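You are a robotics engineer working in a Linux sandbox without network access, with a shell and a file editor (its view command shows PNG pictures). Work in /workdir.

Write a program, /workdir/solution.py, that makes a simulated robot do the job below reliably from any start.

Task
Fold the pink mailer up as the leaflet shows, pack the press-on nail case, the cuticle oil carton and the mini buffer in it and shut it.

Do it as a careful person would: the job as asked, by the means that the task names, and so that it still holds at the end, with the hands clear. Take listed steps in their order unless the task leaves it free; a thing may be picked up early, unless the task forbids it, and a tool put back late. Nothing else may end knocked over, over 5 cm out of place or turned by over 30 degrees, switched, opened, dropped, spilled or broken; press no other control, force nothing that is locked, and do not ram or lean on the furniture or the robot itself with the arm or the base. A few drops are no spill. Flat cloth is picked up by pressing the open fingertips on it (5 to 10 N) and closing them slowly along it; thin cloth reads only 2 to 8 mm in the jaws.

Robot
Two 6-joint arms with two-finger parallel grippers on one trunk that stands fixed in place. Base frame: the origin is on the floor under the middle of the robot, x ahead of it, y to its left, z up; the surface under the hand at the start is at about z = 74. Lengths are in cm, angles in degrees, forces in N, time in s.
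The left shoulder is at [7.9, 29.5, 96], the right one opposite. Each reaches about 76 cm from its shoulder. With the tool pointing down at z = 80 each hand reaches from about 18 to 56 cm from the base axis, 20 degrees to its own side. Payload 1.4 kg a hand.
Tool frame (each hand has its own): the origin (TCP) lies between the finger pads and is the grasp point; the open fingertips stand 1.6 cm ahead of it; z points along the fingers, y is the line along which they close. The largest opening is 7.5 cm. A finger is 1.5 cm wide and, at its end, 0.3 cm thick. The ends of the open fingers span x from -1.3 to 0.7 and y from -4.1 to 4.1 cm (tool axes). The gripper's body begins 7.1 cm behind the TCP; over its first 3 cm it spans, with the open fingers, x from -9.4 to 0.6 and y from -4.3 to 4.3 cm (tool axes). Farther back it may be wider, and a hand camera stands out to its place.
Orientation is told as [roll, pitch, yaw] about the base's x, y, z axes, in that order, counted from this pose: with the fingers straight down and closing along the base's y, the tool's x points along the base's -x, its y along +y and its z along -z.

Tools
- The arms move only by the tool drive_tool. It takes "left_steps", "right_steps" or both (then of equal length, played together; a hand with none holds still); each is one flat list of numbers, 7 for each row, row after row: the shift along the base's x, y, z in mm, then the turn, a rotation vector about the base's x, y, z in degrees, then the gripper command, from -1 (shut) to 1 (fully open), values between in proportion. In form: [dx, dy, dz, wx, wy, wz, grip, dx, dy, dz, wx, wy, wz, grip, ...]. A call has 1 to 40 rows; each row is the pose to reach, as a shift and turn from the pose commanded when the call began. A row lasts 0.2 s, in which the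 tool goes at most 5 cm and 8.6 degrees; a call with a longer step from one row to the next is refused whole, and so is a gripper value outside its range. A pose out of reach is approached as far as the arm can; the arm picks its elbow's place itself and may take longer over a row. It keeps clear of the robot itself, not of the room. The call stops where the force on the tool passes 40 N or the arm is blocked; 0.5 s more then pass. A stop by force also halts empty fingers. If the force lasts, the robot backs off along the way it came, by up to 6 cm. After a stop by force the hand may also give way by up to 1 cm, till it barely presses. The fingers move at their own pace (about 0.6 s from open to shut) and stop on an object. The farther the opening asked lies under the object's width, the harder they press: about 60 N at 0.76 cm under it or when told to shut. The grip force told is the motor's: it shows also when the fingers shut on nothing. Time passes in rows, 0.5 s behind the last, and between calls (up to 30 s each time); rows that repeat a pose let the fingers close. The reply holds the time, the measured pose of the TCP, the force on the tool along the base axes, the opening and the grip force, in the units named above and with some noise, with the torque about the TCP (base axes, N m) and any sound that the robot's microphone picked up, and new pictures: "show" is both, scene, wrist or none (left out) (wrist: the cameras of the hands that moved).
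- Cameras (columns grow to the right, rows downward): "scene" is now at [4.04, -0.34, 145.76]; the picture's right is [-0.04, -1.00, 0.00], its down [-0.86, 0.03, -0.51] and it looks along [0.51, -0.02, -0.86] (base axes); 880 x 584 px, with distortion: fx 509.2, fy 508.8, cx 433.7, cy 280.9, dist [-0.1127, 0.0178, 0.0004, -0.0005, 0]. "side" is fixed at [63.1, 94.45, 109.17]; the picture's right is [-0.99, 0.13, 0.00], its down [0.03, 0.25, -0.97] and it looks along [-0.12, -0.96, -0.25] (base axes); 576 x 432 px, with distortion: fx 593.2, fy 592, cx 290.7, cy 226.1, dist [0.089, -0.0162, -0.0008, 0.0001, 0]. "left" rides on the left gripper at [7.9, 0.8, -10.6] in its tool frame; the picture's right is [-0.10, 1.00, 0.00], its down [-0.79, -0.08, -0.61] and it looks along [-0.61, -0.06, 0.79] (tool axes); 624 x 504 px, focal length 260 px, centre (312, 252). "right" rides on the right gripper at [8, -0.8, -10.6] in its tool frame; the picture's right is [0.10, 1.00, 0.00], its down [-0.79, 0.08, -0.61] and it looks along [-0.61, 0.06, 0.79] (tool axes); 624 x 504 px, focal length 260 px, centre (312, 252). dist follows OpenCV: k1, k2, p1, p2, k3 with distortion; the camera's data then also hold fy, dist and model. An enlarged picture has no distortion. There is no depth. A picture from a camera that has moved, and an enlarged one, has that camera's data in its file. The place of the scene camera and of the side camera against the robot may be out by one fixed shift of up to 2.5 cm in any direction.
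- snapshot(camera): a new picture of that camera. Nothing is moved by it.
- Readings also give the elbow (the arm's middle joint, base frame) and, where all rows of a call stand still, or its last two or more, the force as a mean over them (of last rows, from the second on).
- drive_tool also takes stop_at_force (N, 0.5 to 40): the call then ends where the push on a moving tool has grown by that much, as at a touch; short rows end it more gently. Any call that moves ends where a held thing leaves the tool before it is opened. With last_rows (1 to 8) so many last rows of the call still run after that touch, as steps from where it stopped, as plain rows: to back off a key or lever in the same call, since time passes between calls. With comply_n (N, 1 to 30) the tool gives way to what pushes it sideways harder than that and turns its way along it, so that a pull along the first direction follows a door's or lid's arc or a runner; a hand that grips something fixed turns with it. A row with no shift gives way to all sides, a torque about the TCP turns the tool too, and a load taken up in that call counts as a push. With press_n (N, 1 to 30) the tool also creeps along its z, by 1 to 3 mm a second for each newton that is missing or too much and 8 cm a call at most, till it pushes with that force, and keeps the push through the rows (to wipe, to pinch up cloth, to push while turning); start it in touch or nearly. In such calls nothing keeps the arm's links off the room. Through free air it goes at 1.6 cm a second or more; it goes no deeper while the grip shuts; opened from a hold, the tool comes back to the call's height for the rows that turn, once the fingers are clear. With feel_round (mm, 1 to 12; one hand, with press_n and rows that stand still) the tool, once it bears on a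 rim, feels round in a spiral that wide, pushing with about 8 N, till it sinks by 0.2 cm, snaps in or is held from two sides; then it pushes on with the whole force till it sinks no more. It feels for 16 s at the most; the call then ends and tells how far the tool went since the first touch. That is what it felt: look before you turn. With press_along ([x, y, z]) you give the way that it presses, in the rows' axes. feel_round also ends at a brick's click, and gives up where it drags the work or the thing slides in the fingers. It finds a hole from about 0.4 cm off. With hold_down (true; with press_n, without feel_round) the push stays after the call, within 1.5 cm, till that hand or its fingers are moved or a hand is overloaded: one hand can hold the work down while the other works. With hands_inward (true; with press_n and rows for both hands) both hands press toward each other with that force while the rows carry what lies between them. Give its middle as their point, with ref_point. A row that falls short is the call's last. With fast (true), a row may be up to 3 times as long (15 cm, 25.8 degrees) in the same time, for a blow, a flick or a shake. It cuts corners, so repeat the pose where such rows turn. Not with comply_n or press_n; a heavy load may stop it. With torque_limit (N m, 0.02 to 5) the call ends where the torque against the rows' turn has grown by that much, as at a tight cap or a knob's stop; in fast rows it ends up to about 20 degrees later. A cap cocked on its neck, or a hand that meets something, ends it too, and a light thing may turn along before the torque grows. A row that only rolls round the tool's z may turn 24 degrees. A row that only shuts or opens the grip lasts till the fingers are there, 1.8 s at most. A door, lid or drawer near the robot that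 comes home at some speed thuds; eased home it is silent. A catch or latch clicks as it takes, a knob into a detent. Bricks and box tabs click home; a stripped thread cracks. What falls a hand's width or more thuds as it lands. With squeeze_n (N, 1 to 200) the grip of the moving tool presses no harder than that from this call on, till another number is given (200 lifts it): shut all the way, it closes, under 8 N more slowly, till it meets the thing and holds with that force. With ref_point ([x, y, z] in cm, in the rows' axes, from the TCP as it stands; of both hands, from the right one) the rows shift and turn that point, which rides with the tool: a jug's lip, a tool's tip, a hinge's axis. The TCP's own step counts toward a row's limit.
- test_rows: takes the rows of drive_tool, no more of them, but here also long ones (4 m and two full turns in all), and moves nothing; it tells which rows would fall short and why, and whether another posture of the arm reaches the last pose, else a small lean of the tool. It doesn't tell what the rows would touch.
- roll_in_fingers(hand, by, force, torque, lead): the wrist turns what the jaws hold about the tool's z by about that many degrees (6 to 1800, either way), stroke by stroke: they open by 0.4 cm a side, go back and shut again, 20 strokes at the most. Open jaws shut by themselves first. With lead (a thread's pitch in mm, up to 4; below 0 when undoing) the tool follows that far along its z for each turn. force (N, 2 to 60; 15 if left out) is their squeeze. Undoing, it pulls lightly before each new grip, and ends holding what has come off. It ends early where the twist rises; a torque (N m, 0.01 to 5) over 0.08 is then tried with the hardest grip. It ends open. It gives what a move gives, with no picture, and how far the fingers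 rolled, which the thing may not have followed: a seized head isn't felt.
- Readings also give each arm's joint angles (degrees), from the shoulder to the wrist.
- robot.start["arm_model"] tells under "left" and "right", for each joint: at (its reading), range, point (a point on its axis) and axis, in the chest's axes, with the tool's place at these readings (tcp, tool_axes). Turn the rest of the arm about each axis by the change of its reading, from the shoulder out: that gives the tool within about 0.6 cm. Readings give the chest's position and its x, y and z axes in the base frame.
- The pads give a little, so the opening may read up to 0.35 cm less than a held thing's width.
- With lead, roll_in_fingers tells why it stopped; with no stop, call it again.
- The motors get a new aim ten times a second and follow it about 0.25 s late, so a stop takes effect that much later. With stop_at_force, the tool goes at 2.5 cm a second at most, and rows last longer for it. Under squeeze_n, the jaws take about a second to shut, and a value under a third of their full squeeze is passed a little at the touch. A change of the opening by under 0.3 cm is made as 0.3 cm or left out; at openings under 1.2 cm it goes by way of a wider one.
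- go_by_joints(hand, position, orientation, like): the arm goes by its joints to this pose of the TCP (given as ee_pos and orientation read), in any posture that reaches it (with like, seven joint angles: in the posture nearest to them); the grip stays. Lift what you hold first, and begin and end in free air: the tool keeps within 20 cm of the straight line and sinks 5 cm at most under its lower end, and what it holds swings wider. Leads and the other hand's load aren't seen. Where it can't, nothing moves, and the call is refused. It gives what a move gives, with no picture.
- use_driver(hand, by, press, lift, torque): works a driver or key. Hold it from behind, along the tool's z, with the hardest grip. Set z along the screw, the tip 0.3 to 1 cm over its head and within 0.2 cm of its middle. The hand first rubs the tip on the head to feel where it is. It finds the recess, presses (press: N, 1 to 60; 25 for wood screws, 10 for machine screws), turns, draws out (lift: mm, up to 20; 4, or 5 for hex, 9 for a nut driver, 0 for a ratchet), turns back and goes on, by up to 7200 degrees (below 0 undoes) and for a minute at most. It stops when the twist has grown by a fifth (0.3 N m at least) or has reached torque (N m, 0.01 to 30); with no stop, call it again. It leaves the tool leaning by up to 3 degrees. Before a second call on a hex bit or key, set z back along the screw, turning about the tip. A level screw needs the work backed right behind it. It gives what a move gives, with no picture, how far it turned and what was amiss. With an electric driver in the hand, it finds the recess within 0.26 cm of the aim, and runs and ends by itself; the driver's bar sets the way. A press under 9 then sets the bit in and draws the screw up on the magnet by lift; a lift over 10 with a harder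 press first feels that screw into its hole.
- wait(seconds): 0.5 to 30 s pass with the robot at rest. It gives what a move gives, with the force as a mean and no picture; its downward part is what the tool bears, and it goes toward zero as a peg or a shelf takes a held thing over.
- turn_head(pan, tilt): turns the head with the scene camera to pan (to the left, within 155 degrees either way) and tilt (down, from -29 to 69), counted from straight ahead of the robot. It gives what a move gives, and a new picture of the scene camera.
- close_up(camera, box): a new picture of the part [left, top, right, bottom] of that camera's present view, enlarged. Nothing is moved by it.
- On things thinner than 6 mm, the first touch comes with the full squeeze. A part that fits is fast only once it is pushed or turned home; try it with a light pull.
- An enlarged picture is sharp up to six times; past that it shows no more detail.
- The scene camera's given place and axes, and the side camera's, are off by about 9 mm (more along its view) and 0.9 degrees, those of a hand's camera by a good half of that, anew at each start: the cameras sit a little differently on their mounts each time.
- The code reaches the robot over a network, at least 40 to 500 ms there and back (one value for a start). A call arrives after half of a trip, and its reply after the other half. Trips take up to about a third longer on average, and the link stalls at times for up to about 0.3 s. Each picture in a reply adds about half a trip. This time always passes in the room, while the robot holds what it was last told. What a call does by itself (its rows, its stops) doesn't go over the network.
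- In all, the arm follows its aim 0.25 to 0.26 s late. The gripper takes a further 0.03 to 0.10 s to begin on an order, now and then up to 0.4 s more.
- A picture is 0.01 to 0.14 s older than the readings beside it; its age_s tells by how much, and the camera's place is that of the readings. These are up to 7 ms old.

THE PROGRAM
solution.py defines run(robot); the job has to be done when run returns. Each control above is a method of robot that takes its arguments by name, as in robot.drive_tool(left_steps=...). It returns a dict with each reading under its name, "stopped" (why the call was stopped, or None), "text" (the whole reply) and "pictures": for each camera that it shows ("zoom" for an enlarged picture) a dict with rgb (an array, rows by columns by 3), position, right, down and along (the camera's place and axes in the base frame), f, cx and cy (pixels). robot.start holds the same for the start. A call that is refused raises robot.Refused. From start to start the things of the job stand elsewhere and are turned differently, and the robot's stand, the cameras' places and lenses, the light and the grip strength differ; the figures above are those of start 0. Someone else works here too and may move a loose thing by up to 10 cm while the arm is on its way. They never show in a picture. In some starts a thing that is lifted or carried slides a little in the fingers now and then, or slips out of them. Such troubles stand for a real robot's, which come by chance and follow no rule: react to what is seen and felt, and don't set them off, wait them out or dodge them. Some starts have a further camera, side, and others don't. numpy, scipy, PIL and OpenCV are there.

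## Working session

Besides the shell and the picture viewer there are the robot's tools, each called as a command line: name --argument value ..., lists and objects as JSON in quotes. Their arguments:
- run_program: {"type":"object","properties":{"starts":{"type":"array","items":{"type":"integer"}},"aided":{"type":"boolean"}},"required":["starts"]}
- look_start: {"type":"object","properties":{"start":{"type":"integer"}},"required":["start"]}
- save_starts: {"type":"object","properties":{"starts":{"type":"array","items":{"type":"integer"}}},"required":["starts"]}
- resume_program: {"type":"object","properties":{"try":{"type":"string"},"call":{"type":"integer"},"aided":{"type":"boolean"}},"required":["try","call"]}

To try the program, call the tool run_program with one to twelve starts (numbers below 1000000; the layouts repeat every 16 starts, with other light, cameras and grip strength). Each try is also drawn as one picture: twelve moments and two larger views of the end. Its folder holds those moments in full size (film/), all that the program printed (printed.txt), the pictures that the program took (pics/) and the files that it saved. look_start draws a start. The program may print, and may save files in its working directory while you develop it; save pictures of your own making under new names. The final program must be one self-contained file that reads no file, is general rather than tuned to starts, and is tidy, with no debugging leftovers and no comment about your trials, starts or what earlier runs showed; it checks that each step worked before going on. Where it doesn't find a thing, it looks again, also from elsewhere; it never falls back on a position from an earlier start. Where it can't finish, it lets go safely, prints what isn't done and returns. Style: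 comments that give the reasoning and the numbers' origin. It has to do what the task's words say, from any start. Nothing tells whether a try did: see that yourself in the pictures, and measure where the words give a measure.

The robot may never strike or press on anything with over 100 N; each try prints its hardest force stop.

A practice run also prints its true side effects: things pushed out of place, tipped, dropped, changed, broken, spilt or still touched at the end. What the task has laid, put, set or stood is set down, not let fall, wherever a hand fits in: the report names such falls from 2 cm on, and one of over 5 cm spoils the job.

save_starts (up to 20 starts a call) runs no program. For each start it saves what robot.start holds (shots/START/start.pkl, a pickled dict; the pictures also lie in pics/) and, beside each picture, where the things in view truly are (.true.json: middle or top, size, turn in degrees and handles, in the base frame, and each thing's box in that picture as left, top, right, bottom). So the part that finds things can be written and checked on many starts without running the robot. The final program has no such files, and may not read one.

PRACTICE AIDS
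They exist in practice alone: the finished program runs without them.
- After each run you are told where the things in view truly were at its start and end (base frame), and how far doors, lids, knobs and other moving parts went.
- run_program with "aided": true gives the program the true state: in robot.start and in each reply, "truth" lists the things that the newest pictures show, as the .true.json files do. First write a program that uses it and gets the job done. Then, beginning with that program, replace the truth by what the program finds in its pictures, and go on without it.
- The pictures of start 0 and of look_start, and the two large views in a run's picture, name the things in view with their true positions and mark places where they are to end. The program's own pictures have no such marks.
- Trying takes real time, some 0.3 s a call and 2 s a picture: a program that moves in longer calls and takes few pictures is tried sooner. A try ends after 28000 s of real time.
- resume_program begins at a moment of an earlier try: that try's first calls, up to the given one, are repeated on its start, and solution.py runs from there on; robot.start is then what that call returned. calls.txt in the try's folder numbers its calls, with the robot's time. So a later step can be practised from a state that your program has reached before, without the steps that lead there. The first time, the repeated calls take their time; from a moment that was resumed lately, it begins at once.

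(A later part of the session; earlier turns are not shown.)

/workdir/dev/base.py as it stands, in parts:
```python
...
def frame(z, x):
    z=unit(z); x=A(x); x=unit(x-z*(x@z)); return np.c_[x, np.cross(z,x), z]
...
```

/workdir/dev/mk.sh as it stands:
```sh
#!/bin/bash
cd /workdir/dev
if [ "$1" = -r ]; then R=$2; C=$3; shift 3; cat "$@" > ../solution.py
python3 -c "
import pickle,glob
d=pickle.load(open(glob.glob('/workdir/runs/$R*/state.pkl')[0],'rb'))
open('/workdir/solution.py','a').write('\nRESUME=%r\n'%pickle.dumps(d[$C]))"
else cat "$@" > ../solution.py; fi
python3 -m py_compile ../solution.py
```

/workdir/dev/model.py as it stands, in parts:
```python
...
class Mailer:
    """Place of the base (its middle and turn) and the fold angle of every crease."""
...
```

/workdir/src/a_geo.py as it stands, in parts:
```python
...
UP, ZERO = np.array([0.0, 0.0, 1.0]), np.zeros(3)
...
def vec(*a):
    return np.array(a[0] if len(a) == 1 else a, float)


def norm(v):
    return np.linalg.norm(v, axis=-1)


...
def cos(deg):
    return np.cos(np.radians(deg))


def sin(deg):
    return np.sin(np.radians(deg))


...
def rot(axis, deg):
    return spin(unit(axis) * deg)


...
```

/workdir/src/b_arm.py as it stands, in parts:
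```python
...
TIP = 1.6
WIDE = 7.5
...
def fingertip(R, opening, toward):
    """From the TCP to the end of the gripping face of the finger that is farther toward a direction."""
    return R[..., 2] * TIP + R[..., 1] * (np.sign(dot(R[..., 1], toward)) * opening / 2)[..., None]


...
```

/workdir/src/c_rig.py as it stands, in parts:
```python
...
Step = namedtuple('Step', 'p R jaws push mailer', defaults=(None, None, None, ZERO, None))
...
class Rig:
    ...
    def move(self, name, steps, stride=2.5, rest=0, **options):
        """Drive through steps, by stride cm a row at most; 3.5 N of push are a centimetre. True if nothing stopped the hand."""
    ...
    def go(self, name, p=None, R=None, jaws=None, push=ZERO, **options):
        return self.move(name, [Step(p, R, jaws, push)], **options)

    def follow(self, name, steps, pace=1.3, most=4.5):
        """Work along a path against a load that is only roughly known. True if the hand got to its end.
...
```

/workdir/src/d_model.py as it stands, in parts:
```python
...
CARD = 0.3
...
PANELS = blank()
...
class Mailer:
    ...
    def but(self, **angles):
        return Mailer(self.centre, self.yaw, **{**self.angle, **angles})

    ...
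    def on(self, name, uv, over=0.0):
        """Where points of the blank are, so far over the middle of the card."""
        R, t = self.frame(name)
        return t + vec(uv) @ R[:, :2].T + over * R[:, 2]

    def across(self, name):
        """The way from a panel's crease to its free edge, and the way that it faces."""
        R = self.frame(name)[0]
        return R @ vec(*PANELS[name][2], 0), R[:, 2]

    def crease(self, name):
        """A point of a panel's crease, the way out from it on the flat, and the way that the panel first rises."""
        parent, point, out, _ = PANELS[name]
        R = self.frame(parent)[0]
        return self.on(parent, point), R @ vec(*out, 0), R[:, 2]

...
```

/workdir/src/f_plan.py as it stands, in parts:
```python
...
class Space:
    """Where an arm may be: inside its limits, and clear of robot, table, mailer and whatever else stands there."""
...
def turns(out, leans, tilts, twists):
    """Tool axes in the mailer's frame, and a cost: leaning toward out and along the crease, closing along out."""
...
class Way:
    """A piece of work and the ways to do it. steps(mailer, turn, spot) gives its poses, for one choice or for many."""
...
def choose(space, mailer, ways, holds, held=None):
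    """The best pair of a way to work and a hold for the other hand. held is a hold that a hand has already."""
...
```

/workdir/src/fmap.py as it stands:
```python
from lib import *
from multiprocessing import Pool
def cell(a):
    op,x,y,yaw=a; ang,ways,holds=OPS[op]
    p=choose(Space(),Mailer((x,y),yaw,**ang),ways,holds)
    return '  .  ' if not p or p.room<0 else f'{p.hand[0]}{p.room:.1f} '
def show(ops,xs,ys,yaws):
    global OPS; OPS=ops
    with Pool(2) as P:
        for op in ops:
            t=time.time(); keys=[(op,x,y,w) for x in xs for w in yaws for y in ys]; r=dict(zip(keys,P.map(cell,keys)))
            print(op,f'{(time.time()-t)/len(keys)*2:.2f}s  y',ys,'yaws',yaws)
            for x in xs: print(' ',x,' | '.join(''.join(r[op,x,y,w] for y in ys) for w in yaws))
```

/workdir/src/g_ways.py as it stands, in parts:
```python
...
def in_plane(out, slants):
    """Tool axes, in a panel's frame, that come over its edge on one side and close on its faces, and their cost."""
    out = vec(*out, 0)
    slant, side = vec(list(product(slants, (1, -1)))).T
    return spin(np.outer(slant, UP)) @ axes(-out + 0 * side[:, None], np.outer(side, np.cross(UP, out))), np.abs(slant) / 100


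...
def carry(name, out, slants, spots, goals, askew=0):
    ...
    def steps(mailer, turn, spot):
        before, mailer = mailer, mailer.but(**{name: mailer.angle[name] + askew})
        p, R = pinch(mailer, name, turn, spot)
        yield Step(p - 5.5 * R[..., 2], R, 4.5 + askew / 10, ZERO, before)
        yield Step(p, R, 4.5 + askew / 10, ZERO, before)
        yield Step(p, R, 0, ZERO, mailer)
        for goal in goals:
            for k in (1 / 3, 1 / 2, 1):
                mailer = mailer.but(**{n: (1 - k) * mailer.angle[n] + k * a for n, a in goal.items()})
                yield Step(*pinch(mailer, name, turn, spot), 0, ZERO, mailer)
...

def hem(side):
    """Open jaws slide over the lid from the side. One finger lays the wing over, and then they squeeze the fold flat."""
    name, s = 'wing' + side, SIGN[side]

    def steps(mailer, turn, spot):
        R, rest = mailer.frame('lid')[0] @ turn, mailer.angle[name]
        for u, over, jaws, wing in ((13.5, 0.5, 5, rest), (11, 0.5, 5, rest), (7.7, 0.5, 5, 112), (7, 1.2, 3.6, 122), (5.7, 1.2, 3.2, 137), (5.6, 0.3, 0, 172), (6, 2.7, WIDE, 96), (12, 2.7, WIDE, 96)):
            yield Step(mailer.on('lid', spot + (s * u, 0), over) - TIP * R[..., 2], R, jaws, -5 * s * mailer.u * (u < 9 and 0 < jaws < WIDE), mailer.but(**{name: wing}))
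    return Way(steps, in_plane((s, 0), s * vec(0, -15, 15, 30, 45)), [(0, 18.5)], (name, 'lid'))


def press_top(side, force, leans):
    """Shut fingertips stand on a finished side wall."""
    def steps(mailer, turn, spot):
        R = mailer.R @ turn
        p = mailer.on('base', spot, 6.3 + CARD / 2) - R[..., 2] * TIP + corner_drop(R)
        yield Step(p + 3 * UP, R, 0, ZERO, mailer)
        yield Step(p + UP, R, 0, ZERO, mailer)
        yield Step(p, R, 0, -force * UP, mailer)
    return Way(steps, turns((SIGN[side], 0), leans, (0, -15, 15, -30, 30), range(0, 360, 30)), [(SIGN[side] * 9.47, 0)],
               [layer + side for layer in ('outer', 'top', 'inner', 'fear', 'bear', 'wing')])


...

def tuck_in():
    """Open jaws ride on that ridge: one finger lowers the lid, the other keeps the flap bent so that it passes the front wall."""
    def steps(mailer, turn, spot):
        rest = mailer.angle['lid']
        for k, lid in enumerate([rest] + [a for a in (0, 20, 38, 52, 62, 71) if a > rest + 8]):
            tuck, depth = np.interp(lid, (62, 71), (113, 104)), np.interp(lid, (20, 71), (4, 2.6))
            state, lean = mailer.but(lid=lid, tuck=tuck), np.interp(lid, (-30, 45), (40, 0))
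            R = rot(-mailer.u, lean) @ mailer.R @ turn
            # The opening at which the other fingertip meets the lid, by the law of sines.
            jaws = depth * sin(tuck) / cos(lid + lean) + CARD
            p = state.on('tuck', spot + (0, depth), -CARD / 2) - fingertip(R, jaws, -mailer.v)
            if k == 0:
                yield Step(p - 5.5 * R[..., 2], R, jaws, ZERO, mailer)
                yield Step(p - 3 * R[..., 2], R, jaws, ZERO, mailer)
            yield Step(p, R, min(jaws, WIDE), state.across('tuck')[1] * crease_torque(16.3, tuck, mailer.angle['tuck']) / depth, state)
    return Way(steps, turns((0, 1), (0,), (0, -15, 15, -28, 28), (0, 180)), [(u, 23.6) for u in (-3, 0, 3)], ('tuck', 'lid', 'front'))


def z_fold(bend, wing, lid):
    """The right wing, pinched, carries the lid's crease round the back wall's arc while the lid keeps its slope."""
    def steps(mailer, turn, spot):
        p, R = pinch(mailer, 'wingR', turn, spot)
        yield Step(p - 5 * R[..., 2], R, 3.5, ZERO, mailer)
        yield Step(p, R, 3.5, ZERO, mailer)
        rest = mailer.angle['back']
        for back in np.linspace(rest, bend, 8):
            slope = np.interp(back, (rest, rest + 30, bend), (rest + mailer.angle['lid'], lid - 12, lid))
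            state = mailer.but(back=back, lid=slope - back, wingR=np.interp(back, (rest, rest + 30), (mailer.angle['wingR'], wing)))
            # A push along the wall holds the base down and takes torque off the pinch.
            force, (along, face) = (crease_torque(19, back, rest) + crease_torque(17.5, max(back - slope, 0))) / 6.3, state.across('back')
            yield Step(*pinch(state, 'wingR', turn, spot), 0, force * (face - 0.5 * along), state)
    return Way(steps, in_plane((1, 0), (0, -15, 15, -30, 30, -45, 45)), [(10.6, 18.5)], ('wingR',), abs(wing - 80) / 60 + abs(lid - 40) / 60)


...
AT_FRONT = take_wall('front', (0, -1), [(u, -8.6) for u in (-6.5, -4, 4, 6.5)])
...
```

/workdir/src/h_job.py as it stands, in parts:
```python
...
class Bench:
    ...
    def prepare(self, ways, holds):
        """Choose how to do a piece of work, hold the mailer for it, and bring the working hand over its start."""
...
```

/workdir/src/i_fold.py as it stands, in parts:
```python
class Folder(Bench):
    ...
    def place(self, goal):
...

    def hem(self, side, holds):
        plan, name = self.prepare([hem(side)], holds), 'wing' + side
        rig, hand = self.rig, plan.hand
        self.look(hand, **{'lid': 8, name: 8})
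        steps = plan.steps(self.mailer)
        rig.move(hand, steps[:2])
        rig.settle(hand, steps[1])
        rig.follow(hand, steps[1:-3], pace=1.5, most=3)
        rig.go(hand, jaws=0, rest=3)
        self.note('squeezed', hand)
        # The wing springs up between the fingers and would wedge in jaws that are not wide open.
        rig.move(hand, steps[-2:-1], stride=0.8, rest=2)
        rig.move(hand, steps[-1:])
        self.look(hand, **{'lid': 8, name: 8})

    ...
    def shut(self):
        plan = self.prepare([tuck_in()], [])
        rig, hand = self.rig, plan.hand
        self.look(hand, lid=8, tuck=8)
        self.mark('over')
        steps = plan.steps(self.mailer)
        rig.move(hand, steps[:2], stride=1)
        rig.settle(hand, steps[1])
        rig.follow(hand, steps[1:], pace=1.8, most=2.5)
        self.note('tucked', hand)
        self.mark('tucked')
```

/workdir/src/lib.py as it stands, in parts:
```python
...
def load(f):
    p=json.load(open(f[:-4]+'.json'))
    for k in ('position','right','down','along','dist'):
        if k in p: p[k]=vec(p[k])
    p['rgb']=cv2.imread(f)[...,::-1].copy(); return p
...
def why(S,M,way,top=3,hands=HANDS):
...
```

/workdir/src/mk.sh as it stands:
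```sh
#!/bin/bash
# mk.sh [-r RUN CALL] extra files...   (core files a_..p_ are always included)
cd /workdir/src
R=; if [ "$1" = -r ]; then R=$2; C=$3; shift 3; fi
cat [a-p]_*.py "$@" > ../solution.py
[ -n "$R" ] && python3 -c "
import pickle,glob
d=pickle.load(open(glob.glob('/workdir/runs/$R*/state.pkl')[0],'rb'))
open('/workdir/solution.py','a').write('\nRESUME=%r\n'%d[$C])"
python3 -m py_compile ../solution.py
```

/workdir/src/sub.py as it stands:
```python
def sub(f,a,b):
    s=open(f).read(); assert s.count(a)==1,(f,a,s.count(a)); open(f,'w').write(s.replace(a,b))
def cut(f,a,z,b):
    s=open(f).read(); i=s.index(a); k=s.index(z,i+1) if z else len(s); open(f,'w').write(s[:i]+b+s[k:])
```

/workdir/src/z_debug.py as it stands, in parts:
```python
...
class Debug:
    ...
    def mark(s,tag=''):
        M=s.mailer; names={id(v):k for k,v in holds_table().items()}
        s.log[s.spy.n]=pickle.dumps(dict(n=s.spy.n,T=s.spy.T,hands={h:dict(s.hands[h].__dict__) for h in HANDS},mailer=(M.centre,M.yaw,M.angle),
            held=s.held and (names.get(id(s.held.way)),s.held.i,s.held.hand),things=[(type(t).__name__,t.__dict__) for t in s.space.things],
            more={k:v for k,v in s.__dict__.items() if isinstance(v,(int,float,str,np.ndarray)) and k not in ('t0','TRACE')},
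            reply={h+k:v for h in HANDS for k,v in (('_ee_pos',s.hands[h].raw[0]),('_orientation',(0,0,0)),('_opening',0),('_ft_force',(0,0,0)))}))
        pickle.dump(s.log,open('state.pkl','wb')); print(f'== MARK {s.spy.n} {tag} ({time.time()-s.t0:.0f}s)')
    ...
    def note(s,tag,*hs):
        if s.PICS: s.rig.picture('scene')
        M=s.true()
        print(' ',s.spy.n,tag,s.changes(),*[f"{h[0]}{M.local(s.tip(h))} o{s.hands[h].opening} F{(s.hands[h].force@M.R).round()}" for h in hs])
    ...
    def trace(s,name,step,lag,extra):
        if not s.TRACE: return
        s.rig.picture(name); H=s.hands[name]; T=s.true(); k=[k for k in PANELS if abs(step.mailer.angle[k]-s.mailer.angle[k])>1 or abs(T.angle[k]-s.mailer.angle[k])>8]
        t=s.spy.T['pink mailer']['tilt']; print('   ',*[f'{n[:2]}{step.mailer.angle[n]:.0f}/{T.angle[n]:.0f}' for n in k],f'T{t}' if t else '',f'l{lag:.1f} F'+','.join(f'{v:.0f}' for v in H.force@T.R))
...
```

View /workdir/v/m.png

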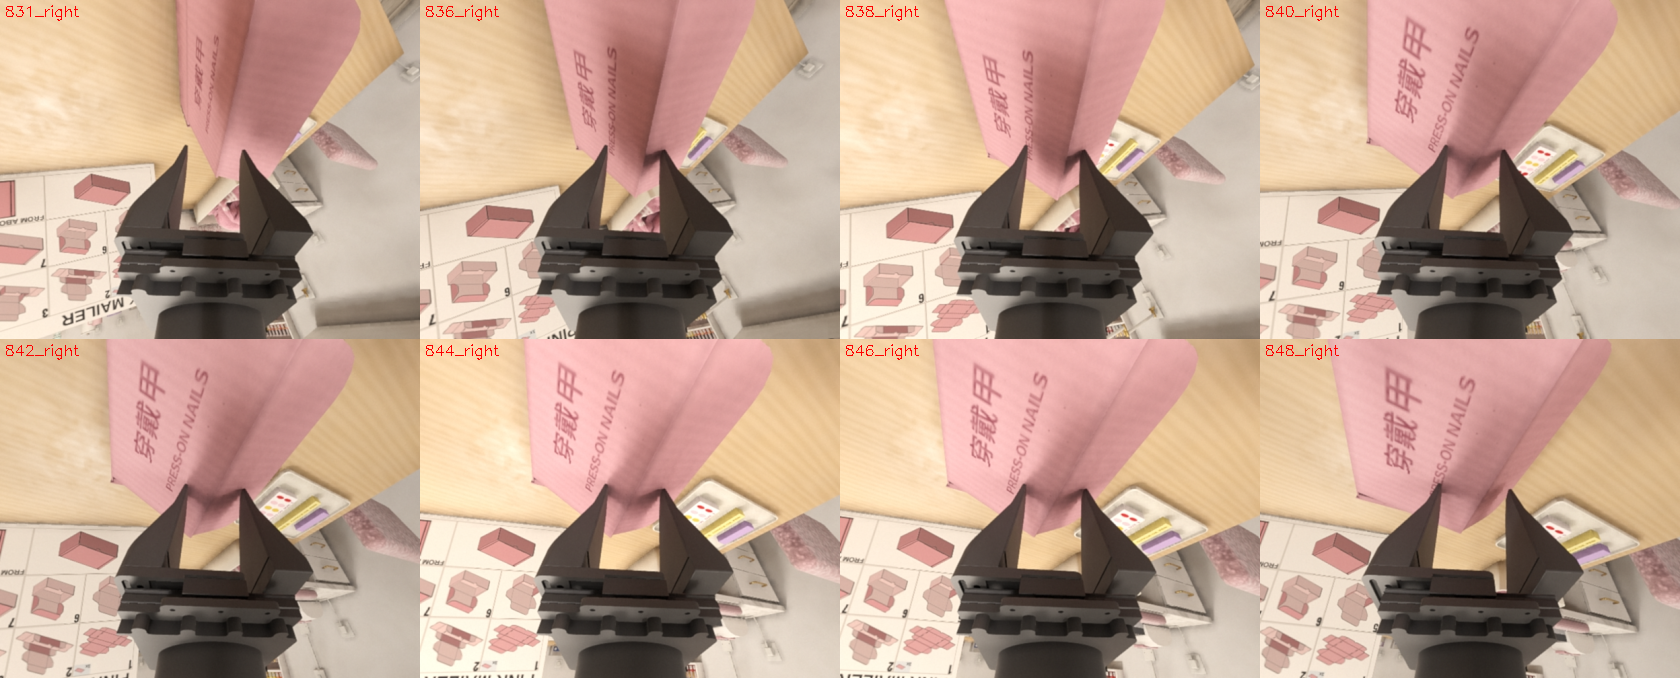

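```bash
cd /workdir/src
cat > e.py <<'E'
from sub import *
cut('g_ways.py','def hem(side):','def press_top',"""def hem(name):
    \"\"\"Open jaws slide over a rim of the lid. One finger lays the flap over, and then they squeeze the fold flat.\"\"\"
    out = vec(PANELS[name][2])

    def steps(mailer, turn, spot):
        R, rest = mailer.frame('lid')[0] @ turn, mailer.angle[name]
        for away, over, jaws, flap in ((4.8, 0.5, 5, rest), (2.3, 0.5, 5, rest), (-1, 0.5, 5, 112), (-1.7, 1.2, 3.6, 122), (-3, 1.2, 3.2, 137),
                                       (-3.1, 0.3, 0, 172), (-2.7, 2.7, WIDE, 96), (3.3, 2.7, WIDE, 96)):
            push = -5 * mailer.crease(name)[1] * (away < 0 < jaws < WIDE)
            yield Step(mailer.on('lid', spot + away * out, over) - TIP * R[..., 2], R, jaws, push, mailer.but(**{name: flap}))
    spots = [(u, 23.6) for u in (-3, 0, 3)] if name == 'tuck' else [(8.73 * out[0], 18.5)]
    return Way(steps, in_plane(out, (0, -15, 15, -30, 30, -45, 45)), spots, (name, 'lid'))


""")
sub('i_fold.py',"""    def hem(self, side, holds):
        plan, name = self.prepare([hem(side)], holds), 'wing' + side""","""    def hem(self, name, holds):
        plan = self.prepare([hem(name)], holds)""")
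sub('g_ways.py',"4.5 + askew / 10, ZERO, before)\n        yield Step(p, R, 4.5 + askew / 10,","4.5 + abs(askew) / 10, ZERO, before)\n        yield Step(p, R, 4.5 + abs(askew) / 10,")
E
python3 e.py; cat > x1.py <<'E'
class Job(Debug,Folder): pass
class Tray:
    def gap(s,X):
        off=np.maximum(vec(41,8,60)-X,X-vec(58,31,76.2)); return norm(np.maximum(off,0))+np.minimum(off.max(-1),0)
def run(robot):
    j=Job(robot); rig=j.rig; j.space.things=[Tray()]
    j.TRACE=True
    j.hem('tuck',[AT_FRONT]); j.mark('hem')
    j.shut()
E
cat > t.py <<'E'
from lib import *
st=pickle.loads(pickle.load(open('../runs/092_start3/state.pkl','rb'))[751]); M=Mailer(*st['mailer'][:2],**st['mailer'][2]); S=Space()
p=choose(S,M,[hem('tuck')],[AT_FRONT]); print(p and p.room); why(S,M,hem('tuck'),2,['right'])
E
python3 t.py; ./mk.sh -r 092 751 z_debug.py x1.py
```

```text
0.25735299089142805
   r 11 z [-0.3  0.1 -1. ] x [ 1.   0.  -0.3] [ 3.  23.6] tuck 3.5@5[-0 -1 -5.] lid 3.5@5[-0 -1 -5.] J4 4.0@0
   r 10 z [-0.3  0.1 -1. ] x [ 1.   0.  -0.3] [ 0.  23.6] J4 3.5@0 tuck 3.5@5[-0 -1 -5.] lid 3.5@5[-0 -1 -5.]
```

resume_program --try "092_start3" --call 751 --aided true

```text
start 3: the program ran to its end; ended at 1293 s after 41 calls; force stops 0; side effects: nail mailer lid is still touched; nail mailer flap is still touched; picture: runs/093_start3/film.png
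truly, at the start (base frame, cm): pink mailer middle [39.0, -27.4, 74.1], turned -127.0 degrees; press-on nail case middle [49.9, 13.0, 75.2], turned -179.0 degrees; pink mailer inside top [39.3, -27.7, 74.3], turned -127.0 degrees; cuticle oil carton middle [49.8, 20.2, 75.2], turned -179.0 degrees; mini buffer middle [49.7, 25.8, 75.2], turned -179.0 degrees; pink mailer left front ear middle [39.2, -12.4, 74.1], turned to -0.0 degrees (shut 90.0, open 0.0); pink mailer front wall middle [31.8, -21.9, 74.1], turned to 0.0 degrees (shut 90.0, open 0.0); pink mailer left outer wall middle [46.8, -17.1, 74.1], turned to -0.0 degrees (shut 90.0, open 0.0); pink mailer left wall top middle [49.0, -14.3, 74.1], turned to 0.0 degrees (shut 90.0, open 0.0); pink mailer right front ear middle [24.5, -31.6, 74.1], turned to -0.0 degrees (shut 90.0, open 0.0); pink mailer left inner wall middle [51.0, -11.6, 74.1], turned to 0.0 degrees (shut 90.0, open 0.0); pink mailer right outer wall middle [31.1, -37.8, 74.1], turned to -0.0 degrees (shut 90.0, open 0.0); pink mailer left back ear middle [53.4, -23.2, 74.1], turned to 0.0 degrees (shut 90.0, open 0.0); pink mailer back wall middle [46.2, -32.9, 74.1], turned to -0.0 degrees (shut 90.0, open 0.0); pink mailer right wall top middle [29.0, -40.5, 74.1], turned to 0.0 degrees (shut 90.0, open 0.0); pink mailer right inner wall middle [26.9, -43.3, 74.1], turned to 0.0 degrees (shut 90.0, open 0.0)
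truly, at the end (base frame, cm): pink mailer middle [38.8, -4.0, 74.1], turned -157.0 degrees; press-on nail case middle [49.6, 13.7, 75.2], turned 178.0 degrees; pink mailer inside top [38.9, -4.3, 74.3], turned -157.0 degrees; cuticle oil carton middle [49.8, 20.9, 75.2], turned 178.0 degrees; mini buffer middle [49.9, 26.5, 75.2], turned 178.0 degrees; pink mailer lid middle [39.1, -4.9, 83.6], turned to 55.1 degrees (shut 90.0, open 0.0); pink mailer tuck flap middle [37.3, -0.6, 84.0], turned to 126.3 degrees (shut 90.0, open 0.0); pink mailer left lid wing middle [46.6, -0.2, 81.7], turned to 91.1 degrees (shut 90.0, open 0.0); pink mailer left wall top middle [47.5, -0.2, 80.5], turned to 85.2 degrees (shut 90.0, open 0.0); pink mailer front wall middle [36.4, 1.4, 77.3], turned to 90.6 degrees (shut 90.0, open 0.0); pink mailer back wall middle [41.0, -9.3, 77.3], turned to 91.2 degrees (shut 90.0, open 0.0); pink mailer left inner wall middle [47.2, -0.4, 77.4], turned to 94.2 degrees (shut 90.0, open 0.0); pink mailer left outer wall middle [47.8, -0.1, 77.3], turned to 89.6 degrees (shut 90.0, open 0.0); pink mailer right lid wing middle [30.7, -7.0, 81.7], turned to 93.8 degrees (shut 90.0, open 0.0); pink mailer right wall top middle [30.0, -7.7, 80.4], turned to 90.6 degrees (shut 90.0, open 0.0); pink mailer right outer wall middle [29.7, -7.8, 77.3], turned to 89.6 degrees (shut 90.0, open 0.0)
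truly, parts that move: pink mailer left front ear turns from 90 (shut) to 0 (open) degrees: -0 at the start, -0 to -0 on the way, -0 at the end; pink mailer front wall turns from 90 (shut) to 0 (open) degrees: 0 at the start, 0 to 91.1 on the way, 90.6 at the end; pink mailer left outer wall turns from 90 (shut) to 0 (open) degrees: -0 at the start, -0 to 89.6 on the way, 89.6 at the end; pink mailer left wall top turns from 90 (shut) to 0 (open) degrees: 0 at the start, 0 to 85.2 on the way, 85.2 at the end; pink mailer right front ear turns from 90 (shut) to 0 (open) degrees: -0 at the start, -0 to -0 on the way, -0 at the end; pink mailer left inner wall turns from 90 (shut) to 0 (open) degrees: 0 at the start, 0 to 94.2 on the way, 94.2 at the end; pink mailer right outer wall turns from 90 (shut) to 0 (open) degrees: -0 at the start, -0 to 89.6 on the way, 89.6 at the end; pink mailer left back ear turns from 90 (shut) to 0 (open) degrees: 0 at the start, 0 to 0 on the way, 0 at the end
  751 PLAN room 0.3 right spot[ 3.  23.6] z[-0.3  0.1 -1. ] x[ 1.   0.  -0.3] | hold left spot[-4.  -8.6] z[-0. -0. -1.] x[ 1. -0.  0.]
  751 route right room 0.6
  753 look r q0.95 fix[-1.   1.4  0. ][ 4. -5.  1.] lid~5 tuck~56 [38.1 -5.5]-155 TILT 1 
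    tu112/84 T1 l-0.3 F-4,-2,6
    tu122/111 T1 l-0.8 F-3,-4,5
   >> 760 right hand out of reach, approached as far as the arm can: row 2 (row 2: the arm would meet the other arm; short by 1.2 cm and 1.0 degrees)
  762 squeezed [38.1 -5.6]-155 TILT 1 lid=12 tuck=172 r[ 2.7  3.5 16. ] o0.42 F[-0. -1. 10.]
   >> 763 right hand out of reach, approached as far as the arm can: row 1 (row 1: the arm would meet the other arm; short by 1.5 cm and 2.0 degrees)
   >> 764 right hand out of reach, approached as far as the arm can: row 3 (row 3: the arm would meet the other arm; short by 0.8 cm and 2.0 degrees)
  765 look r q0.94 fix[-0.7  1.6  0.1][ 3. -4.  1.] lid~6 tuck~96 [38.1 -5.6]-155 TILT 1 lid=6 tuck=95
== MARK 765 hem (44s)
  765 PLAN room 2.5 right spot[-3.  23.6] z[-0.3  0.  -1. ] x[ 1.  -0.  -0.3] | hold None
   >> 767 left hand out of reach, approached as far as the arm can: row 3 (row 3: the arm would meet the other arm; short by 2.0 cm and 0.0 degrees)
  771 look r q0.92 fix[-0.   1.4  0. ][ 1. -5.  1.] lid~5 tuck~96 [38.5 -4.3]-156 
== MARK 771 over (63s)
    tu113/95  l0.5 F-1,1,4
    li20/14 tu113/110  l0.3 F-0,2,4
    li20/22 tu113/112  l0.4 F9,-0,2
    li38/28 tu113/118  l0.6 F10,1,0
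    li38/34 tu113/119  l1.4 F8,2,2
    li52/44 tu113/124  l1.4 F0,0,6
    li62/44 tu113/131  l1.6 F-1,0,6
    li71/39 tu104/123  l2.1 F1,2,11
    li71/55 tu104/126  l2.4 F0,2,12
  792 tucked [38.7 -4. ]-157 lid=55 tuck=126 r[-3.1 -3.7  7.5] o7.37 F[ 0.  2. 12.]
== MARK 792 tucked (107s)
```

```bash
cd /workdir/src; cat > e.py <<'E'
from sub import *
cut('g_ways.py','def tuck_in():','def z_fold',"""def tuck_in():
    \"\"\"Open jaws ride on that ridge: one finger lowers the lid, the other keeps the flap bent so that it passes the front wall.\"\"\"
    def steps(mailer, turn, spot):
        rest = mailer.angle['lid']
        for k, lid in enumerate([rest] + [a for a in (-10, 5, 20, 32, 44, 55, 66) if a > rest + 8]):
            tuck, lean = np.interp(lid, (10, 44), (100, 116)), np.interp(lid, (-30, 60), (40, -12))
            state, R = mailer.but(lid=lid, tuck=tuck), rot(-mailer.u, lean) @ mailer.R @ turn
            # The opening at which the other fingertip meets the lid, by the law of sines.
            jaws = 3 * sin(tuck) / cos(lid + lean) + CARD
            p = state.on('tuck', spot + (0, 3), -CARD / 2) - fingertip(R, jaws, -mailer.v)
            if k == 0:
                yield Step(p - 6 * R[..., 2], R, jaws, ZERO, mailer)
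                yield Step(p - 2 * R[..., 2], R, jaws, ZERO, mailer)
            yield Step(p, R, jaws, 2 * state.across('lid')[1], state)
        for lid, force in ((72, 2), (82, 4), (91, 8)):
            state = mailer.but(lid=lid, tuck=95)
            yield Step(state.on('lid', spot - (0, 4.6), -CARD / 2) - fingertip(R, WIDE, mailer.v), R, WIDE, -force * UP, state)
    return Way(steps, turns((0, 1), (0,), (0, -15, 15, -28, 28), (0, 180)), [(0, 23.6)], ('tuck', 'lid', 'front'))


""")
sub('i_fold.py',"""        rig.follow(hand, steps[1:], pace=1.8, most=2.5)
        self.note('tucked', hand)
        self.mark('tucked')""","""        for step in steps[2:]:
            rig.move(hand, [step], stride=0.8)
            self.trace(hand, step, 0, 0)
        self.note('tucked', hand)
        self.mark('tucked')
        rig.go(hand, steps[-1].p + 8 * UP, stride=1)
        self.note('left', hand)""")
E
python3 e.py; sed -i "/j.hem/d" x1.py; ./mk.sh -r 093 771 z_debug.py x1.py
```

```text
(no output)
```

resume_program --try "093_start3" --call 771 --aided true

```text
start 3: the program ran to its end; ended at 1299 s after 25 calls; force stops 0; side effects: none; picture: runs/094_start3/film.png
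truly, at the start (base frame, cm): pink mailer middle [39.0, -27.4, 74.1], turned -127.0 degrees; press-on nail case middle [49.9, 13.0, 75.2], turned -179.0 degrees; pink mailer inside top [39.3, -27.7, 74.3], turned -127.0 degrees; cuticle oil carton middle [49.8, 20.2, 75.2], turned -179.0 degrees; mini buffer middle [49.7, 25.8, 75.2], turned -179.0 degrees; pink mailer left front ear middle [39.2, -12.4, 74.1], turned to -0.0 degrees (shut 90.0, open 0.0); pink mailer front wall middle [31.8, -21.9, 74.1], turned to 0.0 degrees (shut 90.0, open 0.0); pink mailer left outer wall middle [46.8, -17.1, 74.1], turned to -0.0 degrees (shut 90.0, open 0.0); pink mailer left wall top middle [49.0, -14.3, 74.1], turned to 0.0 degrees (shut 90.0, open 0.0); pink mailer right front ear middle [24.5, -31.6, 74.1], turned to -0.0 degrees (shut 90.0, open 0.0); pink mailer left inner wall middle [51.0, -11.6, 74.1], turned to 0.0 degrees (shut 90.0, open 0.0); pink mailer right outer wall middle [31.1, -37.8, 74.1], turned to -0.0 degrees (shut 90.0, open 0.0); pink mailer left back ear middle [53.4, -23.2, 74.1], turned to 0.0 degrees (shut 90.0, open 0.0); pink mailer back wall middle [46.2, -32.9, 74.1], turned to -0.0 degrees (shut 90.0, open 0.0); pink mailer right wall top middle [29.0, -40.5, 74.1], turned to 0.0 degrees (shut 90.0, open 0.0); pink mailer right inner wall middle [26.9, -43.3, 74.1], turned to 0.0 degrees (shut 90.0, open 0.0)
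truly, at the end (base frame, cm): pink mailer middle [37.7, -3.3, 74.1], turned -157.0 degrees; press-on nail case middle [49.6, 13.7, 75.2], turned 178.0 degrees; pink mailer inside top [37.9, -3.7, 74.3], turned -157.0 degrees; cuticle oil carton middle [49.8, 20.9, 75.2], turned 178.0 degrees; mini buffer middle [49.9, 26.5, 75.2], turned 178.0 degrees; pink mailer tuck flap middle [36.1, 0.3, 87.4], turned to 87.1 degrees (shut 90.0, open 0.0); pink mailer lid middle [38.5, -5.1, 84.8], turned to 39.8 degrees (shut 90.0, open 0.0); pink mailer right lid wing middle [29.9, -6.8, 83.3], turned to 93.8 degrees (shut 90.0, open 0.0); pink mailer left lid wing middle [45.7, -0.1, 83.3], turned to 91.1 degrees (shut 90.0, open 0.0); pink mailer front wall middle [35.4, 2.1, 77.3], turned to 90.9 degrees (shut 90.0, open 0.0); pink mailer right wall top middle [29.0, -7.0, 80.4], turned to 90.6 degrees (shut 90.0, open 0.0); pink mailer left wall top middle [46.5, 0.4, 80.5], turned to 85.2 degrees (shut 90.0, open 0.0); pink mailer back wall middle [40.0, -8.7, 77.3], turned to 91.2 degrees (shut 90.0, open 0.0); pink mailer right outer wall middle [28.6, -7.2, 77.3], turned to 89.6 degrees (shut 90.0, open 0.0); pink mailer left inner wall middle [46.1, 0.3, 77.4], turned to 94.2 degrees (shut 90.0, open 0.0); pink mailer left outer wall middle [46.8, 0.6, 77.3], turned to 89.6 degrees (shut 90.0, open 0.0)
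truly, parts that move: pink mailer left front ear turns from 90 (shut) to 0 (open) degrees: -0 at the start, -0 to -0 on the way, -0 at the end; pink mailer front wall turns from 90 (shut) to 0 (open) degrees: 0 at the start, 0 to 91.2 on the way, 90.9 at the end; pink mailer left outer wall turns from 90 (shut) to 0 (open) degrees: -0 at the start, -0 to 89.6 on the way, 89.6 at the end; pink mailer left wall top turns from 90 (shut) to 0 (open) degrees: 0 at the start, 0 to 85.2 on the way, 85.2 at the end; pink mailer right front ear turns from 90 (shut) to 0 (open) degrees: -0 at the start, -0 to 89.5 on the way, 89.5 at the end; pink mailer left inner wall turns from 90 (shut) to 0 (open) degrees: 0 at the start, 0 to 94.2 on the way, 94.2 at the end; pink mailer right outer wall turns from 90 (shut) to 0 (open) degrees: -0 at the start, -0 to 89.6 on the way, 89.6 at the end; pink mailer left back ear turns from 90 (shut) to 0 (open) degrees: 0 at the start, 0 to 0 on the way, 0 at the end
  771 PLAN room 2.5 right spot[ 0.  23.6] z[-0.3  0.2 -0.9] x[ 1.   0.1 -0.3] | hold None
  773 look r q0.94 fix[-0.4  1.2  0.3][ 1. -6. -0.] lid~6 tuck~93 [38.5 -4.3]-156 
== MARK 773 over (4s)
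    tu100/95  l0.0 F-0,1,3
    li20/18 tu105/96  l0.0 F1,0,3
    li32/32 tu110/102  l0.0 F8,3,0
    li44/44 tu116/102  l0.0 F6,2,1
    li55/56 tu116/103  l0.0 F7,3,1
    li66/61 tu116/101  l0.0 F1,-1,9
    li72/64  l0.0 F7,5,2
    li82/79 tu95/82  l0.0 F-0,1,6
    li91/84 tu95/69  l0.0 F-4,-2,14
  794 tucked [38.1 -3.6]-156 lid=84 tuck=69 r[-0.3 -6.5  5.7] o7.49 F[-4. -2. 14.]
== MARK 794 tucked (51s)
  796 left [37.7 -3.3]-157 lid=40 tuck=87 r[-0.3 -6.4 12.8] o7.49 F[-0.  0. -4.]
```

```bash
cd /workdir/src; cat > e.py <<'E'
from sub import *
sub('g_ways.py',"tuck, lean = np.interp(lid, (10, 44), (100, 116)), np.interp(lid, (-30, 60), (40, -12))","tuck, depth = np.interp(lid, (10, 44, 55, 68), (100, 120, 120, 113)), np.interp(lid, (55, 68), (4.3, 3.4))\n            lean = np.interp(lid, (-30, 5, 60), (40, 22, -20))")
sub('g_ways.py',"44, 55, 66)","44, 50, 55, 61, 68)")
sub('g_ways.py',"jaws = 3 * sin(tuck)","jaws = depth * sin(tuck)")
sub('g_ways.py',"spot + (0, 3), -CARD","spot + (0, depth), -CARD")
sub('g_ways.py',"yield Step(p, R, jaws, 2 * state.across('lid')[1], state)","yield Step(p, R, jaws, 2 * state.across('lid')[1] + (tuck - 100) / 8 * state.across('tuck')[1], state)")
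sub('g_ways.py',"""            state = mailer.but(lid=lid, tuck=95)
""","""            state, R = mailer.but(lid=lid, tuck=95), mailer.R @ turn
""")
sub('g_ways.py',"((72, 2), (82, 4), (91, 8))","((73, 2), (82, 4), (91, 8))")
sub('g_ways.py',"spot - (0, 4.6)","spot - (0, 4)")
E
python3 e.py; ./mk.sh -r 093 771 z_debug.py x1.py
```

```text
(no output)
```

resume_program --try "093_start3" --call 771 --aided true

```text
start 3: the program ran to its end; ended at 1303 s after 30 calls; force stops 0; side effects: none; picture: runs/095_start3/film.png
truly, at the start (base frame, cm): pink mailer middle [39.0, -27.4, 74.1], turned -127.0 degrees; press-on nail case middle [49.9, 13.0, 75.2], turned -179.0 degrees; pink mailer inside top [39.3, -27.7, 74.3], turned -127.0 degrees; cuticle oil carton middle [49.8, 20.2, 75.2], turned -179.0 degrees; mini buffer middle [49.7, 25.8, 75.2], turned -179.0 degrees; pink mailer left front ear middle [39.2, -12.4, 74.1], turned to -0.0 degrees (shut 90.0, open 0.0); pink mailer front wall middle [31.8, -21.9, 74.1], turned to 0.0 degrees (shut 90.0, open 0.0); pink mailer left outer wall middle [46.8, -17.1, 74.1], turned to -0.0 degrees (shut 90.0, open 0.0); pink mailer left wall top middle [49.0, -14.3, 74.1], turned to 0.0 degrees (shut 90.0, open 0.0); pink mailer right front ear middle [24.5, -31.6, 74.1], turned to -0.0 degrees (shut 90.0, open 0.0); pink mailer left inner wall middle [51.0, -11.6, 74.1], turned to 0.0 degrees (shut 90.0, open 0.0); pink mailer right outer wall middle [31.1, -37.8, 74.1], turned to -0.0 degrees (shut 90.0, open 0.0); pink mailer left back ear middle [53.4, -23.2, 74.1], turned to 0.0 degrees (shut 90.0, open 0.0); pink mailer back wall middle [46.2, -32.9, 74.1], turned to -0.0 degrees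 (shut 90.0, open 0.0); pink mailer right wall top middle [29.0, -40.5, 74.1], turned to 0.0 degrees (shut 90.0, open 0.0); pink mailer right inner wall middle [26.9, -43.3, 74.1], turned to 0.0 degrees (shut 90.0, open 0.0)
truly, at the end (base frame, cm): pink mailer middle [37.3, -2.3, 74.1], turned -156.0 degrees; press-on nail case middle [49.6, 13.7, 75.2], turned 178.0 degrees; cuticle oil carton middle [49.8, 20.9, 75.2], turned 178.0 degrees; mini buffer middle [49.9, 26.5, 75.2], turned 178.0 degrees; pink mailer tuck flap middle [35.7, 1.4, 87.5], turned to 83.7 degrees (shut 90.0, open 0.0); pink mailer lid middle [38.1, -4.2, 84.8], turned to 39.6 degrees (shut 90.0, open 0.0); pink mailer right lid wing middle [29.6, -5.9, 83.3], turned to 93.8 degrees (shut 90.0, open 0.0); pink mailer front wall middle [35.0, 3.0, 77.3], turned to 90.9 degrees (shut 90.0, open 0.0); pink mailer right wall top middle [28.6, -6.1, 80.4], turned to 90.6 degrees (shut 90.0, open 0.0); pink mailer back wall middle [39.7, -7.7, 77.3], turned to 91.2 degrees (shut 90.0, open 0.0); pink mailer right outer wall middle [28.3, -6.3, 77.3], turned to 89.6 degrees (shut 90.0, open 0.0); pink mailer left outer wall middle [46.4, 1.6, 77.3], turned to 89.6 degrees (shut 90.0, open 0.0); cream order tray middle [49.7, 19.7, 74.6], turned 178.0 degrees
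truly, parts that move: pink mailer left front ear turns from 90 (shut) to 0 (open) degrees: -0 at the start, -0 to -0 on the way, -0 at the end; pink mailer front wall turns from 90 (shut) to 0 (open) degrees: 0 at the start, 0 to 91.2 on the way, 90.9 at the end; pink mailer left outer wall turns from 90 (shut) to 0 (open) degrees: -0 at the start, -0 to 89.6 on the way, 89.6 at the end; pink mailer left wall top turns from 90 (shut) to 0 (open) degrees: 0 at the start, 0 to 85.2 on the way, 85.2 at the end; pink mailer right front ear turns from 90 (shut) to 0 (open) degrees: -0 at the start, -0 to 89.5 on the way, 89.5 at the end; pink mailer left inner wall turns from 90 (shut) to 0 (open) degrees: 0 at the start, 0 to 94.2 on the way, 94.2 at the end; pink mailer right outer wall turns from 90 (shut) to 0 (open) degrees: -0 at the start, -0 to 89.6 on the way, 89.6 at the end; pink mailer left back ear turns from 90 (shut) to 0 (open) degrees: 0 at the start, 0 to 0 on the way, 0 at the end
  771 PLAN room 2.5 right spot[ 0.  23.6] z[-0.3  0.  -1. ] x[ 1.  -0.  -0.3] | hold None
  773 look r q0.92 fix[-0.5  1.3  0.3][ 1. -6.  0.] lid~6 tuck~94 [38.5 -4.3]-156 
== MARK 773 over (5s)
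    tu100/95  l0.0 F-1,1,3
    li20/20 tu106/104  l0.0 F8,1,1
    li32/30 tu113/114  l0.0 F5,1,2
    li44/41 tu120/125  l0.0 F8,2,2
    li50/44 tu120/126  l0.0 F8,3,2
    li55/47 tu120/129  l0.0 F5,3,3
    li61/52 tu117/131  l0.0 F6,4,1
    li68/58 tu113/130  l0.0 F2,1,5
    li73/52 tu95/104  l0.0 F-6,-1,3
    li82/75  l0.0 F-2,1,7
    li91/84 tu95/69  l0.0 F0,1,13
  799 tucked [37.8 -2.3]-156 lid=84 tuck=68 r[-0.  -6.3  7.2] o7.49 F[ 0.  1. 13.]
== MARK 799 tucked (63s)
  801 left [37.3 -2.3]-156 lid=40 tuck=84 r[-0.4 -6.4 14.5] o7.49 F[-1.  1. -4.]
```

```bash
cd /workdir/src; cat > e.py <<'E'
from sub import *
cut('g_ways.py',"        for lid, force in ((73","    return Way(steps, turns((0, 1), (0,)","""        # With the flap's edge inside, the tool tips back so that the front finger stays above the wall.
        for lid, lean, jaws, force in ((70, -20, 4.4, 2), (76, -18, 3.9, 3), (84, -5, 3.9, 4), (91, 10, 3.9, 8)):
            state, R = mailer.but(lid=lid, tuck=180 - lid), rot(-mailer.u, lean) @ mailer.R @ turn
            yield Step(state.on('lid', spot - (0, jaws + 0.3), -CARD / 2) - fingertip(R, jaws, mailer.v), R, jaws, -force * UP, state)
""")
sub('g_ways.py',"55, 61, 68)","55, 62)")
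E
python3 e.py; ./mk.sh -r 093 771 z_debug.py x1.py
```

```text
(no output)
```

resume_program --try "093_start3" --call 771 --aided true

```text
start 3: the program ran to its end; ended at 1303 s after 30 calls; force stops 0; side effects: nail mailer lid is still touched; nail mailer flap is still touched; picture: runs/096_start3/film.png
truly, at the start (base frame, cm): pink mailer middle [39.0, -27.4, 74.1], turned -127.0 degrees; press-on nail case middle [49.9, 13.0, 75.2], turned -179.0 degrees; pink mailer inside top [39.3, -27.7, 74.3], turned -127.0 degrees; cuticle oil carton middle [49.8, 20.2, 75.2], turned -179.0 degrees; mini buffer middle [49.7, 25.8, 75.2], turned -179.0 degrees; pink mailer left front ear middle [39.2, -12.4, 74.1], turned to -0.0 degrees (shut 90.0, open 0.0); pink mailer front wall middle [31.8, -21.9, 74.1], turned to 0.0 degrees (shut 90.0, open 0.0); pink mailer left outer wall middle [46.8, -17.1, 74.1], turned to -0.0 degrees (shut 90.0, open 0.0); pink mailer left wall top middle [49.0, -14.3, 74.1], turned to 0.0 degrees (shut 90.0, open 0.0); pink mailer right front ear middle [24.5, -31.6, 74.1], turned to -0.0 degrees (shut 90.0, open 0.0); pink mailer left inner wall middle [51.0, -11.6, 74.1], turned to 0.0 degrees (shut 90.0, open 0.0); pink mailer right outer wall middle [31.1, -37.8, 74.1], turned to -0.0 degrees (shut 90.0, open 0.0); pink mailer left back ear middle [53.4, -23.2, 74.1], turned to 0.0 degrees (shut 90.0, open 0.0); pink mailer back wall middle [46.2, -32.9, 74.1], turned to -0.0 degrees (shut 90.0, open 0.0); pink mailer right wall top middle [29.0, -40.5, 74.1], turned to 0.0 degrees (shut 90.0, open 0.0); pink mailer right inner wall middle [26.9, -43.3, 74.1], turned to 0.0 degrees (shut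 90.0, open 0.0)
truly, at the end (base frame, cm): pink mailer middle [37.5, -1.6, 74.1], turned -157.0 degrees; press-on nail case middle [49.6, 13.7, 75.2], turned 178.0 degrees; cuticle oil carton middle [49.8, 20.9, 75.2], turned 178.0 degrees; mini buffer middle [49.9, 26.5, 75.2], turned 178.0 degrees; pink mailer tuck flap middle [37.2, -1.0, 87.8], turned to 133.3 degrees (shut 90.0, open 0.0); pink mailer lid middle [38.6, -4.3, 85.5], turned to 28.2 degrees (shut 90.0, open 0.0); pink mailer right lid wing middle [29.9, -5.7, 84.4], turned to 93.7 degrees (shut 90.0, open 0.0); pink mailer left lid wing middle [45.8, 0.9, 84.4], turned to 91.1 degrees (shut 90.0, open 0.0); pink mailer right wall top middle [28.7, -5.3, 80.4], turned to 90.6 degrees (shut 90.0, open 0.0); pink mailer back wall middle [39.7, -7.0, 77.3], turned to 91.2 degrees (shut 90.0, open 0.0); pink mailer left wall top middle [46.3, 2.0, 80.5], turned to 85.2 degrees (shut 90.0, open 0.0); pink mailer front wall middle [35.2, 3.8, 77.3], turned to 90.6 degrees (shut 90.0, open 0.0); pink mailer right outer wall middle [28.4, -5.4, 77.3], turned to 89.6 degrees (shut 90.0, open 0.0); pink mailer left inner wall middle [45.9, 1.9, 77.4], turned to 94.2 degrees (shut 90.0, open 0.0); pink mailer left outer wall middle [46.6, 2.2, 77.3], turned to 89.6 degrees (shut 90.0, open 0.0); cream order tray middle [49.7, 19.7, 74.6], turned 178.0 degrees
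truly, parts that move: pink mailer left front ear turns from 90 (shut) to 0 (open) degrees: -0 at the start, -0 to -0 on the way, -0 at the end; pink mailer front wall turns from 90 (shut) to 0 (open) degrees: 0 at the start, 0 to 90.8 on the way, 90.6 at the end; pink mailer left outer wall turns from 90 (shut) to 0 (open) degrees: -0 at the start, -0 to 89.6 on the way, 89.6 at the end; pink mailer left wall top turns from 90 (shut) to 0 (open) degrees: 0 at the start, 0 to 85.2 on the way, 85.2 at the end; pink mailer right front ear turns from 90 (shut) to 0 (open) degrees: -0 at the start, -0 to 89.5 on the way, 89.5 at the end; pink mailer left inner wall turns from 90 (shut) to 0 (open) degrees: 0 at the start, 0 to 94.2 on the way, 94.2 at the end; pink mailer right outer wall turns from 90 (shut) to 0 (open) degrees: -0 at the start, -0 to 89.6 on the way, 89.6 at the end; pink mailer left back ear turns from 90 (shut) to 0 (open) degrees: 0 at the start, 0 to 0 on the way, 0 at the end
  771 PLAN room 2.5 right spot[ 0.  23.6] z[-0.3 -0.2 -1. ] x[ 1.  -0.  -0.3] | hold None
  773 look r q0.92 fix[-0.5  1.3  0.3][ 1. -6.  0.] lid~6 tuck~94 [38.5 -4.3]-156 
== MARK 773 over (5s)
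    tu100/95  l0.0 F0,2,3
    li20/21 tu106/101  l0.0 F7,2,-0
    li32/32 tu113/110  l0.0 F6,1,1
    li44/43 tu120/122  l0.0 F7,2,1
    li50/46 tu120/126  l0.0 F6,3,2
    li55/50 tu120/126  l0.0 F8,3,4
    li62/55 tu116/128  l0.0 F6,4,2
    li70/62 tu110/136  l0.0 F0,3,6
    li76/62 tu104/141  l0.0 F-4,-2,8
    li84/52 tu96/140  l0.0 F-3,-2,13
    li91/41 tu89/139  l0.0 F3,-1,24
  799 tucked [38.4 -4.1]-156 lid=41 tuck=139 r[ 0.   1.9 10.9] o4.14 F[ 3. -1. 24.]
== MARK 799 tucked (66s)
   >> 800 stopped in row 7 (right hand): the held thing left the tool; the commanded pose is now the measured one
  801 left [37.5 -1.6]-157 lid=28 tuck=133 r[ 0.   2.6 12.3] o3.91 F[ 2.  1. -0.]
```

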